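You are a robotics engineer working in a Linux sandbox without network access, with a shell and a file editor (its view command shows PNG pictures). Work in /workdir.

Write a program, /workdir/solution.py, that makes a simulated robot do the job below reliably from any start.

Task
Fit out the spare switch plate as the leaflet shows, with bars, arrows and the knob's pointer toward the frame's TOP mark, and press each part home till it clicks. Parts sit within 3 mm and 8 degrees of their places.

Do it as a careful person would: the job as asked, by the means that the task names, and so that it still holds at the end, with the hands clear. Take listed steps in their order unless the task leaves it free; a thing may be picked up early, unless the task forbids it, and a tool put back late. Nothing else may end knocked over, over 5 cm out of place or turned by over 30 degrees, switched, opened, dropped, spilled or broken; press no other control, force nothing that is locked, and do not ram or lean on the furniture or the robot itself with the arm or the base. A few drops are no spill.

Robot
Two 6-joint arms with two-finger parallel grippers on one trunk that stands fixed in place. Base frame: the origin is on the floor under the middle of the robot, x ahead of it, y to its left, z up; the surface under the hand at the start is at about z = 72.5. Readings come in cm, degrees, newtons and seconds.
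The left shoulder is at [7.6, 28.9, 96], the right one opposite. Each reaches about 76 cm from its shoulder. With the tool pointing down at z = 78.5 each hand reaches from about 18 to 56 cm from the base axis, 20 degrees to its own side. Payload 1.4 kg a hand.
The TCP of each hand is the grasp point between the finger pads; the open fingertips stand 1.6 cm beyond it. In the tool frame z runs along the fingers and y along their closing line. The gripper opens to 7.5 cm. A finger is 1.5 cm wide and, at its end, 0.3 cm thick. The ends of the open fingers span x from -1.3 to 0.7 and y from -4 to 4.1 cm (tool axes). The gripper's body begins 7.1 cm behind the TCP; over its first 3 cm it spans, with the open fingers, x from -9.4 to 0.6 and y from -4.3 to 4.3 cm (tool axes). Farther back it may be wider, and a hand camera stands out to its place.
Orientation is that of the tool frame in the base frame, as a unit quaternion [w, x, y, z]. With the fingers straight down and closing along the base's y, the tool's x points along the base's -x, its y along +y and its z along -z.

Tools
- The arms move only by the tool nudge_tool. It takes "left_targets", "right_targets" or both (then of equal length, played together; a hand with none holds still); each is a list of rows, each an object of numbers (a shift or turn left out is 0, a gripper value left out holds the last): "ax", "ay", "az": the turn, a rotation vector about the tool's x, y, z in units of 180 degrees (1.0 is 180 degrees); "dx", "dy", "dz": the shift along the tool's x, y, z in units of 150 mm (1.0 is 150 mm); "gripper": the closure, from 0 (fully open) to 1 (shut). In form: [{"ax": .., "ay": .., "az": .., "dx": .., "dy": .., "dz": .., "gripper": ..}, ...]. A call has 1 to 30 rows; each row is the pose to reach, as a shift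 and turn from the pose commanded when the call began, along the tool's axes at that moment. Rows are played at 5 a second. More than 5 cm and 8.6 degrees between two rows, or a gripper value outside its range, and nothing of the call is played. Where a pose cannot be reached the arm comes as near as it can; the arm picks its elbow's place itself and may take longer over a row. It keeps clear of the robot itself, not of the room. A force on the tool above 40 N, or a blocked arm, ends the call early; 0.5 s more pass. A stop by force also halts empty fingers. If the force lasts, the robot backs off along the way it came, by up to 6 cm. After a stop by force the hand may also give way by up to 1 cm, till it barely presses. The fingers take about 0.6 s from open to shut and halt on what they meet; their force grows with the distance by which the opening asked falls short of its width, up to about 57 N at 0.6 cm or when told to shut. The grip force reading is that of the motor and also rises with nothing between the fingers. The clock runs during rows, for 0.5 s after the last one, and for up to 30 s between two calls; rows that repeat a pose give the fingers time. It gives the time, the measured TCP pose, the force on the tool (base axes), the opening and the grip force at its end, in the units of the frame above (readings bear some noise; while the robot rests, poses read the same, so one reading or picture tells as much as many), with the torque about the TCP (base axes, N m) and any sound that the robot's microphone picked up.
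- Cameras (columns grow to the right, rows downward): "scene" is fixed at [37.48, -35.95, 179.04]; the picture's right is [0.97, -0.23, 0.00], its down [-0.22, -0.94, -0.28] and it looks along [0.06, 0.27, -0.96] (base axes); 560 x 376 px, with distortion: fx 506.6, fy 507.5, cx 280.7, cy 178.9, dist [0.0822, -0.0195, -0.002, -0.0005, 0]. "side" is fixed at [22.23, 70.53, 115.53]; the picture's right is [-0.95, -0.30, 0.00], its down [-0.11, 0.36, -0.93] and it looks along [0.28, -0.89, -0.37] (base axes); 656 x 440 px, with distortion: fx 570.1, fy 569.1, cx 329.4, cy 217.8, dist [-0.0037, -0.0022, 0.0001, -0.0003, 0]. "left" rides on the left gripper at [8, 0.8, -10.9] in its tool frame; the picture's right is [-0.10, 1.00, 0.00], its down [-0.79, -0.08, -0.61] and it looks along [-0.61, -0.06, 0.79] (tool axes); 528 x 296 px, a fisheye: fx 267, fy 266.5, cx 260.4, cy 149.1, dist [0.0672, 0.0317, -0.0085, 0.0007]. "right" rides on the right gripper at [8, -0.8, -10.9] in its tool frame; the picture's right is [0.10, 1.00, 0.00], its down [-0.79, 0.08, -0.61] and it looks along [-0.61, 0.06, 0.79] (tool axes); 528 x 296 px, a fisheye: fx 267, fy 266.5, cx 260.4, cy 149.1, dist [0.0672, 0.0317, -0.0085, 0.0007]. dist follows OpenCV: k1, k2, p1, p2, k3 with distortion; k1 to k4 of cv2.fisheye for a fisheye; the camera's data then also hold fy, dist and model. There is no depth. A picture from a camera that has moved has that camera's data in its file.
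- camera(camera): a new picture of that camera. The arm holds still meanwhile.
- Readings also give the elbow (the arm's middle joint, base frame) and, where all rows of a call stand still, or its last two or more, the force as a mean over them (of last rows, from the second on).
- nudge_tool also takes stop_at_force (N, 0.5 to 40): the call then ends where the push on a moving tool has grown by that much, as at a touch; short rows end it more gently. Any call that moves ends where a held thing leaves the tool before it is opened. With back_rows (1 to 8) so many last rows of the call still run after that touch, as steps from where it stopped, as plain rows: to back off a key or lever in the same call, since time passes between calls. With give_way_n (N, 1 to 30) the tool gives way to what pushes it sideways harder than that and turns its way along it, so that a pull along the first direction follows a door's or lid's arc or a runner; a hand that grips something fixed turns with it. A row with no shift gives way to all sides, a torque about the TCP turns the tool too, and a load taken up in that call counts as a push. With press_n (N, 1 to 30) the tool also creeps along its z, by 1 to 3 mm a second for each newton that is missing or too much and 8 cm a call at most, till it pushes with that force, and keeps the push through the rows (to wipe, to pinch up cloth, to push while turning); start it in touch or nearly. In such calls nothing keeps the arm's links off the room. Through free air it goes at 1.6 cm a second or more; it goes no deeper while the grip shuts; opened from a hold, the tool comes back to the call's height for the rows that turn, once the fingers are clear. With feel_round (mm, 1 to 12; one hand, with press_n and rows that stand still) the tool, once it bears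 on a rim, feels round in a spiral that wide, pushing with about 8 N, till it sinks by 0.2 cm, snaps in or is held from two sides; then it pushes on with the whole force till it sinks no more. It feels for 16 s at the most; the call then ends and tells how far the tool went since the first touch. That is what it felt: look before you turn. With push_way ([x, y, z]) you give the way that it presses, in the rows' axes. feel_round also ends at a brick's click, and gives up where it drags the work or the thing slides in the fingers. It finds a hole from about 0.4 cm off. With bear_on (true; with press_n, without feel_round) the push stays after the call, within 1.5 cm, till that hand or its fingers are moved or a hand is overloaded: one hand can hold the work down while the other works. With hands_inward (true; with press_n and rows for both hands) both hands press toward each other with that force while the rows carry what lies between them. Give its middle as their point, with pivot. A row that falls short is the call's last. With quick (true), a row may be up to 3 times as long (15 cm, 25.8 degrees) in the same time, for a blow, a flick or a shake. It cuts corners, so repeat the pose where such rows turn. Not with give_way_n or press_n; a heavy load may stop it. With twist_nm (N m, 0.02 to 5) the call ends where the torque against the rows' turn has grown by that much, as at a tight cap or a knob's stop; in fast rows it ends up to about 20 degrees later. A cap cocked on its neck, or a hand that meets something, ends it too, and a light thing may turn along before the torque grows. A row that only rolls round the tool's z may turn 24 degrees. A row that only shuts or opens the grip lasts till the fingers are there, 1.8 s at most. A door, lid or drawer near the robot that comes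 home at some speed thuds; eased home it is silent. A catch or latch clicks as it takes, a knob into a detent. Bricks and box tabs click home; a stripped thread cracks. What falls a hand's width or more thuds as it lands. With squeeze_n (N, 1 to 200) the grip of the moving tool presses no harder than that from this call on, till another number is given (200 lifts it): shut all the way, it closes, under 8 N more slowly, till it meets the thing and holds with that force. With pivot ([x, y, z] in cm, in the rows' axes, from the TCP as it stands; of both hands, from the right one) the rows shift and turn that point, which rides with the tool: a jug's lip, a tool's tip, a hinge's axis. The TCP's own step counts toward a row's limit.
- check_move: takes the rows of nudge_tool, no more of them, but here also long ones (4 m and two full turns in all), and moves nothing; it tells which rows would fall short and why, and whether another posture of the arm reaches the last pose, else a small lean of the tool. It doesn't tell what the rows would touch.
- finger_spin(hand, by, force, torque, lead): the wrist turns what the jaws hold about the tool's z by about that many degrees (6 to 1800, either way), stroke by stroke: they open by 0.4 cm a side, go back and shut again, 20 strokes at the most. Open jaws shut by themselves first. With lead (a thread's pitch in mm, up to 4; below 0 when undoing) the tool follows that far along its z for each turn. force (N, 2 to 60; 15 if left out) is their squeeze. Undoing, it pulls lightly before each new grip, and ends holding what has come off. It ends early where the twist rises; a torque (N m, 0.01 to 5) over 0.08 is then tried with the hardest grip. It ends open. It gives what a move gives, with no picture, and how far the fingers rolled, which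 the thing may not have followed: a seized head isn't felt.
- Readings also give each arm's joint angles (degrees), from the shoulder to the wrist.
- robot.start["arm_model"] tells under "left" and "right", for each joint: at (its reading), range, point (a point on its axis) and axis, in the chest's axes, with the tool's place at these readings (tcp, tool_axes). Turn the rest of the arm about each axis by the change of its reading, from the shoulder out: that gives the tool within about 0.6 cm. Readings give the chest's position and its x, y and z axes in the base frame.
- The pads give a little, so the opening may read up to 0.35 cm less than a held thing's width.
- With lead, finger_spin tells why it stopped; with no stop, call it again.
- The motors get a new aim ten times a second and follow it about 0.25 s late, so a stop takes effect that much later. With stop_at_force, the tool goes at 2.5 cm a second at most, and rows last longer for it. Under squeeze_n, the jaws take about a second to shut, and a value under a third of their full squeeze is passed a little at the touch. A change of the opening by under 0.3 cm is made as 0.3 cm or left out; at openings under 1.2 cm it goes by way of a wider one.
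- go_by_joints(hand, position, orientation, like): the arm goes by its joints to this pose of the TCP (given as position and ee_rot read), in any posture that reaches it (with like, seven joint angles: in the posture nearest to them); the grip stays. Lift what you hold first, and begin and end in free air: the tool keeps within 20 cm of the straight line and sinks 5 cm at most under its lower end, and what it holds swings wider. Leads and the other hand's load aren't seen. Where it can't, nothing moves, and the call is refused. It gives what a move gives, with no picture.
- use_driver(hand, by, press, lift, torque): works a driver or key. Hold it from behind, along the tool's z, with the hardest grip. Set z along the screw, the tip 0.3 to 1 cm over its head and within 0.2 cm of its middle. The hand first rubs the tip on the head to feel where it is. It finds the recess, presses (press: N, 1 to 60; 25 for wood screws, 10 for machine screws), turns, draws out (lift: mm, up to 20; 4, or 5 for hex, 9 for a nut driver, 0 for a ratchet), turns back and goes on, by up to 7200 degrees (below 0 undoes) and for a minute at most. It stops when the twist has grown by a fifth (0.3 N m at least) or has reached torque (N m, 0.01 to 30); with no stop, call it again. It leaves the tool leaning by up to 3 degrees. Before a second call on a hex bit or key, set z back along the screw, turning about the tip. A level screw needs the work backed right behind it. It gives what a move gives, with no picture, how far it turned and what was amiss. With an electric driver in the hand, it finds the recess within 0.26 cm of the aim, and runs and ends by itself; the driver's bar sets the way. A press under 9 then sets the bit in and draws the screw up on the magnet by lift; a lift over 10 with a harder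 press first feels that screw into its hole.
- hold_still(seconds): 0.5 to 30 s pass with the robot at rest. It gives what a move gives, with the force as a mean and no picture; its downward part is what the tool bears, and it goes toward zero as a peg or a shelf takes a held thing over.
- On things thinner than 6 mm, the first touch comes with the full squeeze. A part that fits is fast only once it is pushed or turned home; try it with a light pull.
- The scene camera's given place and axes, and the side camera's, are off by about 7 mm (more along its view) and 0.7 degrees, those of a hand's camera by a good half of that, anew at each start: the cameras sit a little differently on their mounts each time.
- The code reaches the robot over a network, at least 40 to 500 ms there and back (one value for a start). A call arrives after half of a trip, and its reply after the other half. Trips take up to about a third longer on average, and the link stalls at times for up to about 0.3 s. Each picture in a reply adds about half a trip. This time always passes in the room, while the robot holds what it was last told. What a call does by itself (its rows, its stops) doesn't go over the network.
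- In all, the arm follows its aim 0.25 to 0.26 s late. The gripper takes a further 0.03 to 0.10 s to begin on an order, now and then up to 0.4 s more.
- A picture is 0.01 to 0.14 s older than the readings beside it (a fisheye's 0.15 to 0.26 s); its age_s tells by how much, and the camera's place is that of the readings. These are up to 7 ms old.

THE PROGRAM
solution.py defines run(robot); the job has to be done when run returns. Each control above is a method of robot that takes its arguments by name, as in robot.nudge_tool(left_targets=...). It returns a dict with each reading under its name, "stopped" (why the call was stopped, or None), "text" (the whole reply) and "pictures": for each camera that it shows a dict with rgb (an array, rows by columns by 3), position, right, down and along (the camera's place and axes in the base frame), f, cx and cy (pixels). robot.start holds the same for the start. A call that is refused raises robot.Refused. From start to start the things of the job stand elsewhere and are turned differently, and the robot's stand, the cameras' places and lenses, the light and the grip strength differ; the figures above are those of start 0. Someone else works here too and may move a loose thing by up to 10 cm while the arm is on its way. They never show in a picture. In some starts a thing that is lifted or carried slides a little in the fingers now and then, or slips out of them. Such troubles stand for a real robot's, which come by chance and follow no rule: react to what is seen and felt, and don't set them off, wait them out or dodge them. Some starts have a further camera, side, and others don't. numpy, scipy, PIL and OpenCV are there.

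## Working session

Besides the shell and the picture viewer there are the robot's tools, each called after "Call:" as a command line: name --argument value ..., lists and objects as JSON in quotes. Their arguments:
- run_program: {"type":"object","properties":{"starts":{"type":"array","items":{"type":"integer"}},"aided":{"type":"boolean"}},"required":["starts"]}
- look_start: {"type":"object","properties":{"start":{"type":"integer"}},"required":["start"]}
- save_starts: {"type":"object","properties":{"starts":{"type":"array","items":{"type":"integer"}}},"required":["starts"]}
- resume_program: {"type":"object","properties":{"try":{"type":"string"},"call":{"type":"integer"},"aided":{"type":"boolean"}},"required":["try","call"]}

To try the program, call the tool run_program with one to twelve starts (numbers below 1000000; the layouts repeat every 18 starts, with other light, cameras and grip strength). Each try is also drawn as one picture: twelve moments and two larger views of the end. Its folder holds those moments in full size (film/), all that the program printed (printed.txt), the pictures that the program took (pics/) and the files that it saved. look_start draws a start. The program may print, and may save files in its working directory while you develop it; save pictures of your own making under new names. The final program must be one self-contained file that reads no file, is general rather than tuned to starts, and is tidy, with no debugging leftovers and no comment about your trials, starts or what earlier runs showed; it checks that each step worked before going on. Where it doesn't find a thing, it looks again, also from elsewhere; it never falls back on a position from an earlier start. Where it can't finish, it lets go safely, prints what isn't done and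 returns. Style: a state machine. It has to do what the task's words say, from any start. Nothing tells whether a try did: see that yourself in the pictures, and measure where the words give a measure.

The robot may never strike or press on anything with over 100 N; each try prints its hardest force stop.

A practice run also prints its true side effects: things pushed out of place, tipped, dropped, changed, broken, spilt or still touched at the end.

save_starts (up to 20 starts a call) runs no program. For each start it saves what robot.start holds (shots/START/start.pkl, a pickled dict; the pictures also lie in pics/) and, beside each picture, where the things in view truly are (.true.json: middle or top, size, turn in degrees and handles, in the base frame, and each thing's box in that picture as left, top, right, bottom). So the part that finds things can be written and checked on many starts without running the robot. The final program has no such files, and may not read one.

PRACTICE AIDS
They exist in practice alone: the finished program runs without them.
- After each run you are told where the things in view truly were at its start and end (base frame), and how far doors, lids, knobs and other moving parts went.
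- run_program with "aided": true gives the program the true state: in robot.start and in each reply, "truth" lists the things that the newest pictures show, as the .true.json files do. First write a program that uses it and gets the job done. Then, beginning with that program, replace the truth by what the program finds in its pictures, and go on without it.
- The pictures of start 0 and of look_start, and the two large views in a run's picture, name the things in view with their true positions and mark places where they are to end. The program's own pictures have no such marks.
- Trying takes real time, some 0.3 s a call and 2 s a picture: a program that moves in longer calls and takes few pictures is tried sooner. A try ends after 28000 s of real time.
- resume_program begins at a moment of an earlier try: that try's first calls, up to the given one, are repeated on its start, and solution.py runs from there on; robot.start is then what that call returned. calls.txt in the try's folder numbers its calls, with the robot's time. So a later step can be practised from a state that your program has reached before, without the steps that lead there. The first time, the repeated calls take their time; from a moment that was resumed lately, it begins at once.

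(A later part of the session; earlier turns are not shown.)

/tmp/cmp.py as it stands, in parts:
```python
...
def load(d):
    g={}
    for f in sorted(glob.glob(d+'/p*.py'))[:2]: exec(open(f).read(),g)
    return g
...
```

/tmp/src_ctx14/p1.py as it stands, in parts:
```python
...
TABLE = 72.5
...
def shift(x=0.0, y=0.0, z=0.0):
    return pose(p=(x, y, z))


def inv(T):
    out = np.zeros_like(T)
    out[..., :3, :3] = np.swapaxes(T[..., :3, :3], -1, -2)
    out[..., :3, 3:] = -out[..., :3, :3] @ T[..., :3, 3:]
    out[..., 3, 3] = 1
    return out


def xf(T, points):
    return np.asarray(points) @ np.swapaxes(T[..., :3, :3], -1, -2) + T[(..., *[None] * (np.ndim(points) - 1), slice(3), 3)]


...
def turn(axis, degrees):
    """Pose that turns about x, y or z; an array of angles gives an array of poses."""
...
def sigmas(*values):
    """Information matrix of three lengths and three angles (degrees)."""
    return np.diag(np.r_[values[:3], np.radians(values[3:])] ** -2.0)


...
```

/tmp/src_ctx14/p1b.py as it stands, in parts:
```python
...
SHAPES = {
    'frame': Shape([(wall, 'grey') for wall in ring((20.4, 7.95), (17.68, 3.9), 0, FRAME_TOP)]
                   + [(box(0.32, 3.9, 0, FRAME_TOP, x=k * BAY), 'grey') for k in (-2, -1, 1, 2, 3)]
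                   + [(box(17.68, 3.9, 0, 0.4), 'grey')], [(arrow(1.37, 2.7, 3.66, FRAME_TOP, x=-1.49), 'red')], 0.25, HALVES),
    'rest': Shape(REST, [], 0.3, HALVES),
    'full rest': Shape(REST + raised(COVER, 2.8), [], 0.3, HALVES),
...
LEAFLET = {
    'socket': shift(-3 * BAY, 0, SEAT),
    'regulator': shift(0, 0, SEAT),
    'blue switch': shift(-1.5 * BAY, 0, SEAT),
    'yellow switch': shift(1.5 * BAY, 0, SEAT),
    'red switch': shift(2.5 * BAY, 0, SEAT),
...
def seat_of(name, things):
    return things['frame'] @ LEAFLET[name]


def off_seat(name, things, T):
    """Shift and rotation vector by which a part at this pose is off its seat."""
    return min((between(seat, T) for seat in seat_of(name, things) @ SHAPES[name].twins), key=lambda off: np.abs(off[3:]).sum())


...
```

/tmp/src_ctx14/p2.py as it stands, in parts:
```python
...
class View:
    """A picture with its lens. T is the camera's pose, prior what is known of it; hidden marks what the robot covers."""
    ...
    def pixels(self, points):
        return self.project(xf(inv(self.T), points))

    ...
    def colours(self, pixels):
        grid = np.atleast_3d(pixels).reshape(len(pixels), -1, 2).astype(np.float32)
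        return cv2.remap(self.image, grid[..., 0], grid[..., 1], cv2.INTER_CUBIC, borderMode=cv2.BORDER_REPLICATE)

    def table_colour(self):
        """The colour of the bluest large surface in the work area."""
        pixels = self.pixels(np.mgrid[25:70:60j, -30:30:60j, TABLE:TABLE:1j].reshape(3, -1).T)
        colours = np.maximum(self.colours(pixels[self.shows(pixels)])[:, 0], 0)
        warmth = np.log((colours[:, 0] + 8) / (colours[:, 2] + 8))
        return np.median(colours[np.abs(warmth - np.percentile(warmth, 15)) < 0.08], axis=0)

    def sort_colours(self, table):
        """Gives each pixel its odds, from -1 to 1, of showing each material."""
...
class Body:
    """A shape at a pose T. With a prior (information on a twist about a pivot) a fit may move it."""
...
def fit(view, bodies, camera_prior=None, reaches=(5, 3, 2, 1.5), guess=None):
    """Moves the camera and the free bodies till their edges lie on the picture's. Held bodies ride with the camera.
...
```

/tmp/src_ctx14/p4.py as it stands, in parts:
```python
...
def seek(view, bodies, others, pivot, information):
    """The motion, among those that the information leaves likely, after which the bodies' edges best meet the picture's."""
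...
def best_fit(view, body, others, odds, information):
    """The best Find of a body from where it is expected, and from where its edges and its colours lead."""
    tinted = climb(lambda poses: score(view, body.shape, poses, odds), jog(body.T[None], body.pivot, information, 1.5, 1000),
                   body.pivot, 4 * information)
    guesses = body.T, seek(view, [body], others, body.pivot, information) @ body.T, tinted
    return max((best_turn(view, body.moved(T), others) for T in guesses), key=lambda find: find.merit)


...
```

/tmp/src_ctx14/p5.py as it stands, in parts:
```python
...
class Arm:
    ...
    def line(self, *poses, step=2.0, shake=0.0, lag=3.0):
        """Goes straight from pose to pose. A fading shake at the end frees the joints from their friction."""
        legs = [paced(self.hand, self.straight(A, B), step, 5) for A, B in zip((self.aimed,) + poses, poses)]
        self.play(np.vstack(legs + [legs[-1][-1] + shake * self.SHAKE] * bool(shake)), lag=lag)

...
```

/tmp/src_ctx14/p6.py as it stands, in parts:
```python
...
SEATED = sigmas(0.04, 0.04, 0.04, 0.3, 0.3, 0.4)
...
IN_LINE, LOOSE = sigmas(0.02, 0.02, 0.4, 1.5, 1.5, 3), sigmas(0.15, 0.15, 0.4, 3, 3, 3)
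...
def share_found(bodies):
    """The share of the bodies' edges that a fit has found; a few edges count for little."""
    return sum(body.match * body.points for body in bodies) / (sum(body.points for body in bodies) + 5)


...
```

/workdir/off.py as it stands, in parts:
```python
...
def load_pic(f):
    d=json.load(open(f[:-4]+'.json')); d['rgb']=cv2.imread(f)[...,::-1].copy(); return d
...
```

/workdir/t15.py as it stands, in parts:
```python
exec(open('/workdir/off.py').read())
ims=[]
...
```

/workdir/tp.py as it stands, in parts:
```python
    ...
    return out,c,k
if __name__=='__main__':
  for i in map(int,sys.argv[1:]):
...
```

```bash
cd /workdir && cat > t55.py <<'E'
exec(open('/workdir/off.py').read())
TRUE={64:(48,2.8,-93),65:(48,7.8,-86),66:(48,7.8,-89),67:(48,27.8,-90),68:(48,7.8,-87),70:(48,2.8,-93),71:(48,7.8,-93),72:(48,7.8,-85),77:(48,7.8,-98),78:(48,7.8,-92),164:(53,22.8,-85),111:(53,2.8,-90)}
def camera_fit(f,things):
    v=View(load_pic(f)); v.hidden[int(.79*v.size[1]):]=1
    v.sort_colours(v.table_colour())
    anchors=[Body(SHAPES[n],things[n],None if n=='frame' else SEATED) for n in things if n!='knob']
    prior=sigmas(1,1,1,3,3,3); expected=v.T; best=(-1,None)
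    for k in range(8):
        v.T=expected
        guess=inv(seek(v,anchors,[],expected,prior))@expected
        anchors=[Body(SHAPES[n],things[n],None if n=='frame' else SEATED) for n in things if n!='knob']
        fit(v,anchors,prior,(4,3,2,1.5),guess)
        if share_found(anchors)>best[0]: best=(share_found(anchors),v.T)
    v.T=best[1]; return v,best[0]
def patch(v,T,r=1.7,n=69):
    g=np.moveaxis(np.mgrid[-r:r:n*1j,-r:r:n*1j],0,-1)
    return g,v.colours(v.pixels(xf(T,np.dstack([g,np.full((n,n),1.48)]))))
if __name__=='__main__':
  out={}
  for s,(x,y,yaw) in TRUE.items():
    things={'frame':shift(x,y,TABLE)@turn('z',-90)}
    for n in LEAFLET: things[n]=seat_of(n,things)
    fs=[f for f in sorted(glob.glob(f'/workdir/runs/044_start{s}/pics/*.png'),key=lambda f:int(f.split('/')[-1].split('_')[0])) if 'scene' not in f][-3:]
    for f in fs:
        v,m=camera_fit(f,things)
        b=best_fit(v,Body(SHAPES['knob'],things['knob'],IN_LINE),[Body(SHAPES[n],T,measured=False) for n,T in things.items() if n!='knob'],v.odds,IN_LINE)
        print(s,os.path.basename(f),'true',yaw+90,'cam',round(m,2),'fit',np.round(off_seat('knob',things,b.body.T)*[1,1,1,57.3,57.3,57.3],2),round(b.merit,2),flush=True)
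        out[s,f]=(v.T,things,b.body.T,yaw+90)
  pickle.dump(out,open('/workdir/knobs.pkl','wb'))
E
time python3 t55.py
```

```text
64 1046_left.png true -3 cam 0.61 fit [ 0.01  0.02  0.05 -0.32 -0.08 -1.06] 0.76
64 1053_left.png true -3 cam 0.73 fit [-0.   -0.05  0.03 -0.61 -1.23 -0.24] 0.93
64 1064_left.png true -3 cam 0.78 fit [ 0.01 -0.01 -0.05 -0.79 -0.8   0.52] 0.92
65 1035_left.png true 4 cam 0.62 fit [ 0.   -0.01  0.13 -0.22 -0.4  -0.35] 0.53
65 1042_left.png true 4 cam 0.77 fit [ 0.   -0.    0.09 -0.54 -0.03  0.84] 0.64
65 1053_left.png true 4 cam 0.86 fit [-0.   -0.   -0.06  0.05  0.34  1.97] 0.74
66 1063_left.png true 1 cam 0.76 fit [-0.    0.01  0.08  0.84  0.39 -0.55] 0.82
66 1069_left.png true 1 cam 0.84 fit [-0.01  0.01  0.12  0.3   1.37 -0.32] 0.85
66 1081_left.png true 1 cam 0.86 fit [-0.02 -0.01 -0.02 -0.35  0.9   0.22] 0.82
67 1033_left.png true 0 cam 0.67 fit [ 0.    0.01  0.15 -0.43  1.37  0.12] 0.73
67 1039_left.png true 0 cam 0.78 fit [ 0.    0.01 -0.    0.78 -0.59  1.2 ] 0.83
67 1050_left.png true 0 cam 0.76 fit [ 0.    0.    0.04 -0.    0.32  0.12] 0.59
68 1045_left.png true 3 cam 0.61 fit [ 0.01 -0.01  0.12  0.06 -1.21  0.11] 0.66
68 1051_left.png true 3 cam 0.79 fit [-0.01 -0.    0.07 -0.04  0.51  1.06] 0.8
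68 1063_left.png true 3 cam 0.84 fit [-0.01 -0.01 -0.07 -0.07  0.97  1.33] 0.79
70 1107_left.png true -3 cam 0.65 fit [ 0.   -0.01  0.1  -1.31  0.67 -1.61] 0.8
70 1114_left.png true -3 cam 0.73 fit [-0.   -0.01  0.06 -0.45 -0.38 -1.43] 0.84
70 1125_left.png true -3 cam 0.76 fit [ 0.01  0.01 -0.04  0.11 -0.02 -2.04] 0.8
71 1022_left.png true -3 cam 0.63 fit [0.01 0.01 0.   0.11 0.16 0.42] 0.85
71 1028_left.png true -3 cam 0.8 fit [-0.    0.    0.05 -0.27  0.2   0.69] 0.89
71 1039_left.png true -3 cam 0.85 fit [-0.   -0.01 -0.06 -0.43  0.05 -1.  ] 0.87
72 1039_left.png true 5 cam 0.57 fit [ 0.01  0.    0.05 -0.37 -1.17 -0.56] 0.68
72 1045_left.png true 5 cam 0.76 fit [ 0.01 -0.    0.09  0.5  -0.45  2.76] 0.63
72 1057_left.png true 5 cam 0.83 fit [ 0.    0.   -0.04 -0.12 -0.4   1.73] 0.73
77 1024_left.png true -8 cam 0.58 fit [ 0.   -0.    0.05 -0.77  0.49 -0.29] 0.74
77 1031_left.png true -8 cam 0.73 fit [ 0.   -0.06  0.03 -1.4  -1.27 -3.07] 0.92
77 1042_left.png true -8 cam 0.76 fit [ 0.01 -0.02 -0.1  -1.39 -1.05 -3.73] 0.89
78 1025_left.png true -2 cam 0.59 fit [ 0.01  0.    0.06 -0.18  0.11 -1.23] 0.79
78 1031_left.png true -2 cam 0.74 fit [ 0.01  0.01  0.01 -0.26  0.23 -1.31] 0.86
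78 1042_left.png true -2 cam 0.76 fit [-0.02 -0.01 -0.06  0.12  0.25 -0.69] 0.8
164 1273_left.png true 5 cam 0.62 fit [ 0.01  0.01  0.05  0.13 -0.83  1.63] 0.78
164 1280_left.png true 5 cam 0.73 fit [-0.01 -0.01  0.11 -0.41  0.9   2.46] 0.91
164 1291_left.png true 5 cam 0.84 fit [-0.02 -0.02 -0.07 -0.37  1.71  1.98] 0.95
111 1176_right.png true 0 cam 0.88 fit [ 0.    0.01 -0.57  2.52 -3.15  1.44] 0.99
111 1182_right.png true 0 cam 0.8 fit [ 0.    0.   -0.57 -0.92 -0.96 -0.75] 0.86
111 1193_right.png true 0 cam 0.8 fit [ 0.    0.    0.25 -0.43  0.46 -0.98] 0.91
real	2m22.502s
user	4m4.178s
sys	0m0.433s
```

```bash
cd /workdir && cat > t56.py <<'E'
exec(open('/workdir/t55.py').read().split("if __name__")[0])
D=pickle.load(open('/workdir/knobs.pkl','rb'))
def pointer(v,T):
    g,c=patch(v,T,1.6,65)
    light=c.mean(2)
    near=(np.abs(g[...,0])<0.55)&(g[...,1]>-0.25)&(np.hypot(g[...,0],g[...,1])<1.25)
    dark,bright=np.percentile(light[near],(35,95))
    w=np.clip((light-dark)/(bright-dark)-0.3,0,0.7)*near
    m=(w[...,None]*g).sum((0,1))/w.sum(); d=g-m
    C=np.einsum('ij,ija,ijb->ab',w,d,d)
    return np.degrees(0.5*np.arctan2(-2*C[0,1],C[1,1]-C[0,0])),np.degrees(np.arctan2(-m[0],m[1])),m
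tiles=[]
for (s,f),(C,things,T,true) in D.items():
    v=View(load_pic(f)); v.T=C
    o=off_seat('knob',things,T); S=things['knob']@shift(0,0,o[2])
    a,b,m=pointer(v,S)
    print(s,true,round(a,1),round(b,1),m.round(2))
    g,c=patch(v,S,2.2,133); c=np.clip(c,0,255).transpose(1,0,2)[::-1,:,::-1]
    c=(255*(c/255)**.7).astype(np.uint8).copy(); cv2.line(c,(66,0),(66,133),(0,0,255)); cv2.putText(c,f'{s} {true}',(2,128),0,.4,(0,255,255)); tiles.append(c)
cv2.imwrite('/workdir/v/k.png',np.vstack([np.hstack(tiles[k::3]) for k in range(3)]))
E
python3 t56.py
```

```text
64 -3 5.0 -4.3 [0.04 0.52]
64 -3 -2.3 3.6 [-0.04  0.55]
64 -3 -2.6 1.8 [-0.02  0.58]
65 4 0.7 0.7 [-0.01  0.54]
65 4 2.6 0.8 [-0.01  0.6 ]
65 4 4.6 1.1 [-0.01  0.56]
66 1 0.9 -2.0 [0.02 0.58]
66 1 1.5 -3.6 [0.04 0.58]
66 1 0.9 -0.4 [0.   0.56]
67 0 0.8 -3.5 [0.04 0.63]
67 0 -0.1 3.1 [-0.03  0.62]
67 0 0.0 -0.3 [0.   0.58]
68 3 0.6 1.2 [-0.01  0.52]
68 3 3.5 -0.5 [0.   0.55]
68 3 3.8 -1.0 [0.01 0.57]
70 -3 4.2 -6.4 [0.05 0.47]
70 -3 -8.2 -0.4 [0.  0.6]
70 -3 -6.7 -3.4 [0.04 0.63]
71 -3 22.3 -11.0 [0.09 0.45]
71 -3 -3.9 1.3 [-0.01  0.63]
71 -3 -9.1 -1.8 [0.02 0.64]
72 5 1.9 0.8 [-0.01  0.56]
72 5 5.6 2.1 [-0.02  0.54]
72 5 4.5 1.7 [-0.02  0.58]
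77 -8 17.0 -8.1 [0.06 0.45]
77 -8 -7.5 0.3 [-0.    0.55]
77 -8 -7.6 -1.8 [0.02 0.58]
78 -2 -2.0 -2.5 [0.02 0.52]
78 -2 -2.7 -2.3 [0.03 0.62]
78 -2 -4.7 0.4 [-0.    0.57]
164 5 5.5 2.6 [-0.03  0.57]
164 5 4.4 1.6 [-0.02  0.58]
164 5 5.3 0.1 [-0.    0.58]
111 0 7.8 8.1 [-0.08  0.53]
111 0 0.2 0.3 [-0.    0.53]
111 0 4.9 -5.5 [0.06 0.6 ]
```

View /workdir/v/k.png

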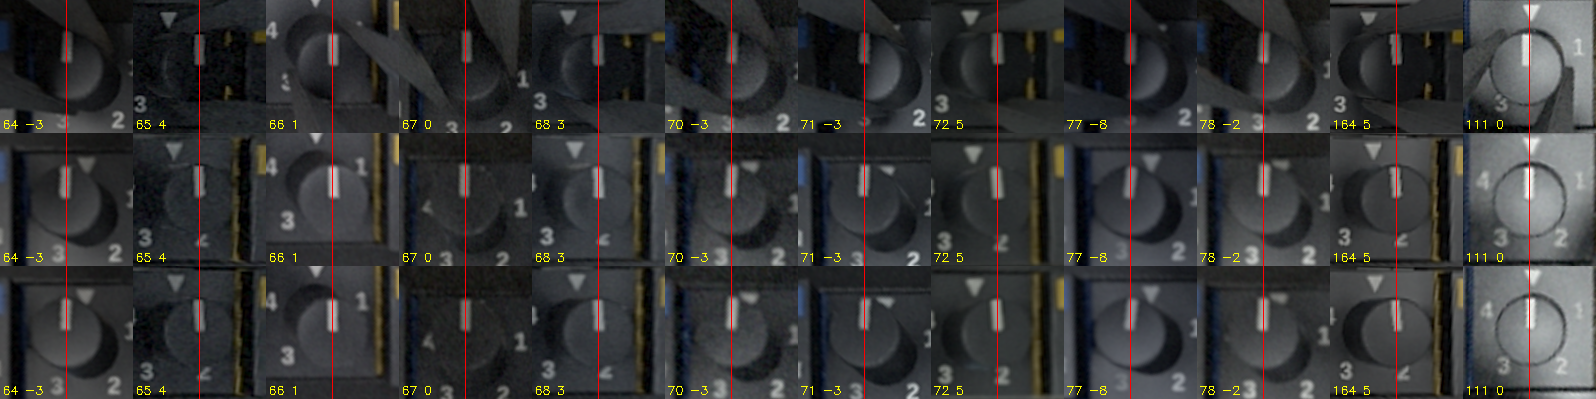

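```bash
cd /workdir && cat > t57.py <<'E'
exec(open('/workdir/t55.py').read().split("if __name__")[0])
D=pickle.load(open('/workdir/knobs.pkl','rb'))
def pointer(view,T,y0=0.2,y1=0.95,s=0.15):
    for _ in range(2):
        y,x=np.mgrid[y0:y1:16j,-0.7:0.7:71j]
        light=view.colours(view.pixels(xf(T,np.dstack([x,y,np.full(x.shape,SHAPES['knob'].high[2])])))).mean(2)
        u=np.arange(-20,21)*0.02/s
        kernel=(1-u*u)*np.exp(-u*u/2); kernel-=kernel.mean()
        ridge=np.array([np.convolve(row,kernel,'valid') for row in light])/np.abs(kernel).sum()
        w=np.maximum(ridge-0.5*ridge.max(1,keepdims=True),0)+1e-9
        middle=(w*x[:,20:-20]).sum(1)/w.sum(1)
        peak=ridge.max(1)
        slope,_=np.polyfit(y[:,0],middle,1,w=np.clip(peak/np.median(peak),0,1)**4)
        T=T@turn('z',-np.degrees(np.arctan(slope)))
    return T,np.median(peak),peak.min()
for par in [(0.2,0.95,0.15),(0.25,0.9,0.15),(0.15,1.0,0.15),(0.2,0.95,0.11)]:
    E=[]
    for (s,f),(C,things,T,true) in D.items():
        v=View(load_pic(f)); v.T=C
        P,a,b=pointer(v,T,*par); E.append((true,np.degrees(off_seat('knob',things,P)[5]),a,b))
    E=np.array(E).reshape(12,3,4)
    print(par,'rms',np.sqrt(((E[...,1]-E[...,0])**2).mean(0)))
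    if par==(0.2,0.95,0.15):
        for s,e in zip(TRUE,E): print(s,e[0,0],e[:,1].round(1),e[:,2].round(1),e[:,3].round(1))
E
python3 t57.py
```

```text
(0.2, 0.95, 0.15) rms [2.49 0.83 0.82]
64 -3.0 [-1.2 -2.4 -1.6] [21.8 36.8 36.9] [15.9 35.1 36.2]
65 4.0 [-0.3  2.6  4.7] [21.1 32.8 30.9] [18.5 31.9 28.1]
66 1.0 [0.8 1.3 0.1] [40.  56.6 53.2] [39.1 55.8 51.5]
67 0.0 [ 0.6 -0.7  0. ] [23.8 34.3 29.5] [21.9 32.5 28.4]
68 3.0 [1.8 3.4 3.4] [23.7 42.6 36.8] [21.2 40.9 35.1]
70 -3.0 [-3.2 -4.3 -4. ] [23.1 43.1 47.5] [19.3 40.4 42.7]
71 -3.0 [-3.1 -3.7 -3. ] [20.4 43.  41.2] [18.1 41.9 39.1]
72 5.0 [1.3 5.8 4.7] [26.3 39.2 42.2] [24.1 37.8 40.8]
77 -8.0 [-2.2 -7.  -6.8] [18.3 30.8 34.9] [13.3 30.1 31.9]
78 -2.0 [-2.  -2.6 -2.4] [29.2 46.3 48.2] [25.1 44.3 47.5]
164 5.0 [5.5 4.1 5.7] [28.2 41.8 39. ] [27.3 39.9 37.2]
111 0.0 [-1.5 -0.6 -1.3] [45.2 55.3 49.9] [40.3 48.2 43.9]
(0.25, 0.9, 0.15) rms [2.67 0.93 0.84]
(0.15, 1.0, 0.15) rms [2.37 0.85 0.77]
(0.2, 0.95, 0.11) rms [2.46 0.82 0.91]
```

```bash
cd /workdir && for s in 65 67 164 111; do echo == $s; grep -v -E "s (nudge_tool|hold_still|camera)$" runs/044_start$s/calls.txt | cut -c1-220 | head -12; done; cat src/p5.py
```

```text
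== 65
== 67
== 164
== 111


# ---------------------------------------------------------------- the arms

class Rig:
    """Kalman filter on the errors of the robot, in a world that is tied to the frame.

    The robot's stand has a shift and a turn. Each arm has joint offsets, a shift of its shoulder, a twist of its
    camera, and further joint offsets that hold only near one posture.
    """
    JOINTS, SHOULDER, MOUNT, LOCAL = np.arange(6), np.arange(6, 9), np.arange(9, 15), np.arange(15, 21)
    LOCAL_SPREAD = np.array([0.1, 0.15, 0.2, 0.25, 0.3, 0.3])
    FIRST = {'left': 3, 'right': 24}

    def __init__(self):
        arm = np.r_[0.7, 1.2, 1.5, 2.5, 2.0, 2.5, 0.7, 0.5, 0.35, 0.25, 0.25, 0.45, [0.008] * 3, self.LOCAL_SPREAD]
        self.x, self.P = np.zeros(45), np.diag(np.r_[1.8, 1.8, 0.5, arm, arm] ** 2)
        self.postures = {}

    def errors(self, hand, x=None):
        """Pose of the arm's base, offsets of its joints, and the camera's pose on the tool."""
        x = self.x if x is None else x
        own = x[self.FIRST[hand]:]
        base = shift(x[0], x[1]) @ turn('z', x[2]) @ pose(p=own[self.SHOULDER])
        return base, own[self.JOINTS] + own[self.LOCAL], MOUNTS[hand] @ twist(own[self.MOUNT])

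    def tool(self, hand, q, x=None):
        base, offsets, _ = self.errors(hand, x)
        return base @ forward(hand, q + offsets)

    def camera(self, hand, q, x=None):
        return self.tool(hand, q, x) @ self.errors(hand, x)[2]

    def joints(self, hand, T):
        """The joint angles to ask for, to bring the tool truly to these poses."""
        base, offsets, _ = self.errors(hand)
        return joints(hand, inv(base) @ T) - offsets

    def move_on(self, hand, q):
        """Forgets as much of the local offsets as the posture has changed."""
        kept = 0.9 * np.exp(-np.linalg.norm(q - self.postures.get(hand, q)) / 30)
        self.postures[hand], local = q, self.FIRST[hand] + self.LOCAL
        self.x[local] *= kept
        self.P[local] *= kept
        self.P[:, local] *= kept
        self.P[local, local] += (1 - kept ** 2) * self.LOCAL_SPREAD ** 2

    def doubt(self, hand):
        """Allows for larger local offsets than usual."""
        local = self.FIRST[hand] + self.LOCAL
        self.P[local, local] += (3 * self.LOCAL_SPREAD) ** 2

    def expect(self, model):
        """The pose that a model of the errors gives, its Jacobian and its information."""
        T = model(self.x)
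        J = np.array([between(T, model(self.x + step)) for step in 1e-4 * np.eye(len(self.x))]).T / 1e-4
        return T, J, np.linalg.inv(J @ self.P @ J.T + 1e-10 * np.eye(6))

    def learn(self, model, T, information):
        """Takes in a pose that was fitted under the model's own prior, and what the picture told of it."""
        _, J, prior = self.expect(model)
        gain = self.P @ J.T @ prior
        for _ in range(3):
            self.x = self.x + gain @ between(model(self.x), T)
        information = information @ np.linalg.inv(np.eye(6) + np.linalg.inv(sigmas(*[0.04] * 3, *[0.12] * 3)) @ information)
        self.P = self.P - gain @ (np.linalg.inv(prior) - np.linalg.inv(prior + information)) @ gain.T


class Trouble(Exception):
    """A step did not work."""


def paced(hand, path, length, angle):
    """As few of a dense path's postures as keep each row within a length and an angle. A nearly straight elbow goes slower."""
    path = within_limits(path)
    poses, changes = forward(hand, path), np.abs(np.diff(path, axis=0))
    steps = inv(poses[:-1]) @ poses[1:]
    changes[:, 2] *= 1 + np.maximum(42 - path[1:, 2], 0) / 6
    turns = np.maximum(np.degrees(np.linalg.norm(rotvec(steps[:, :3, :3]), axis=1)), changes.max(1))
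    costs = np.maximum(np.linalg.norm(steps[:, :3, 3], axis=1) / length, turns / angle)
    spent = np.r_[0, np.cumsum(costs + 1e-9)]
    marks = np.linspace(0, spent[-1], int(spent[-1]) + 2)[1:]
    return np.stack([np.interp(marks, spent, joint) for joint in path.T], 1)


class Arm:
    """One arm. Poses that it takes and gives are true ones, as far as the rig knows."""
    SHAKE = np.outer(np.repeat([0.6, -0.48, 0.36, -0.26, 0.17, -0.09, 0], 2), [0.7, 1, -1, 1, 1, 1])
    FORCES, FIRM = (5, 11, 16, 20, 24, 27, 30, 33), 20

    def __init__(self, robot, rig, hand):
        self.robot, self.rig, self.hand, self.clicks = robot, rig, hand, 0
        self.note(robot.start)
        self.aim = self.q

    def note(self, reply):
        """Takes in the readings of a reply, and counts the clicks heard."""
        w, x, y, z = reply[self.hand + '_ee_rot']
        self.q = joints(self.hand, pose(Rotation.from_quat([x, y, z, w]).as_matrix(), reply[self.hand + '_position']))
        self.opening, self.reply = reply[self.hand + '_gripper_width'], reply
        self.clicks += any(sound in str(reply.get('heard')) for sound in ('snap', 'click'))

    @property
    def tool(self):
        return self.rig.tool(self.hand, self.q)

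    @property
    def aimed(self):
        return self.rig.tool(self.hand, self.aim)

    def rest(self):
        """Waits till the arm stands still."""
        for _ in range(6):
            before = self.q
            self.note(self.robot.hold_still(seconds=0.5))
            if np.abs(self.q - before).max() < 0.15:
                break

    def play(self, path, opening=None, lag=3.0):
        """Plays postures as rows. If the arm is stopped or lags too far, it aims at where it has got to."""
        for first in range(0, len(path), 30):
            part = within_limits(np.array(path[first:first + 30]))
            start = forward(self.hand, self.aim)
            rows = [dict(zip(('dx', 'dy', 'dz', 'ax', 'ay', 'az'), (between(start, T) / np.repeat([15, np.pi], 3)).tolist()))
                    for T in forward(self.hand, part)]
            if opening is not None:
                rows = [dict(row, gripper=float(np.clip(1 - opening / 7.5, 0, 1))) for row in rows]
            self.note(self.robot.nudge_tool(**{self.hand + '_targets': rows}))
            self.aim, stopped = part[-1], self.reply['stopped']
            if not stopped and apart(self.aimed, self.tool)[0] > lag:
                self.rest()
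            if stopped or apart(self.aimed, self.tool)[0] > lag:
                self.aim = self.q
                raise Trouble(stopped or f'the {self.hand} arm fell short')

    def straight(self, A, B):
        """Dense postures along the straight way between two poses."""
        return self.rig.joints(self.hand, A @ twist(np.linspace(0, 1, 25)[:, None] * between(A, B)))

    def line(self, *poses, step=2.0, shake=0.0, lag=3.0):
        """Goes straight from pose to pose. A fading shake at the end frees the joints from their friction."""
        legs = [paced(self.hand, self.straight(A, B), step, 5) for A, B in zip((self.aimed,) + poses, poses)]
        self.play(np.vstack(legs + [legs[-1][-1] + shake * self.SHAKE] * bool(shake)), lag=lag)

    def overdone(self, T, point, force):
        """The pose to aim at, for a tool that is held up at the pose T to bear with a force at a point of the room."""
        return self.rig.tool(self.hand, pushing(self.hand, self.rig.joints(self.hand, T), xf(inv(T), point), force))

    def settle(self, T, within=0.3):
        """Goes the short way to a pose in free air, and takes the place where it comes to rest for its aim."""
        for _ in range(4):
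            self.line(T, step=1.2, shake=0.9)
            self.rest()
            self.aim = self.q
            LOG.append(('settle', (T - self.tool)[:3, 3]))
            if not within < apart(T, self.tool)[0] < 1:
                break

    def relax(self):
        """Takes back whatever the arm presses with."""
        self.play(paced(self.hand, np.linspace(self.aim, self.q, 25), 2.5, 6))

    def press(self, point):
        """Presses straight down with a point of the tool, harder and harder till it is firm and has clicked."""
        clicks = self.clicks
        with contextlib.suppress(Trouble):
            for force in self.FORCES:
                aim = pushing(self.hand, self.q, point, -force * UP)
                self.play(paced(self.hand, np.linspace(self.aim, aim, 25), 1.2, 4), lag=np.inf)
                LOG.append(('press', force, xf(self.tool, point), self.reply[self.hand + '_contact_force'], self.clicks - clicks))
                if self.clicks > clicks and force >= self.FIRM:
                    break
        with contextlib.suppress(Trouble):
            self.relax()

    def grip(self, opening):
        self.play([self.aim] * 4, opening)
```

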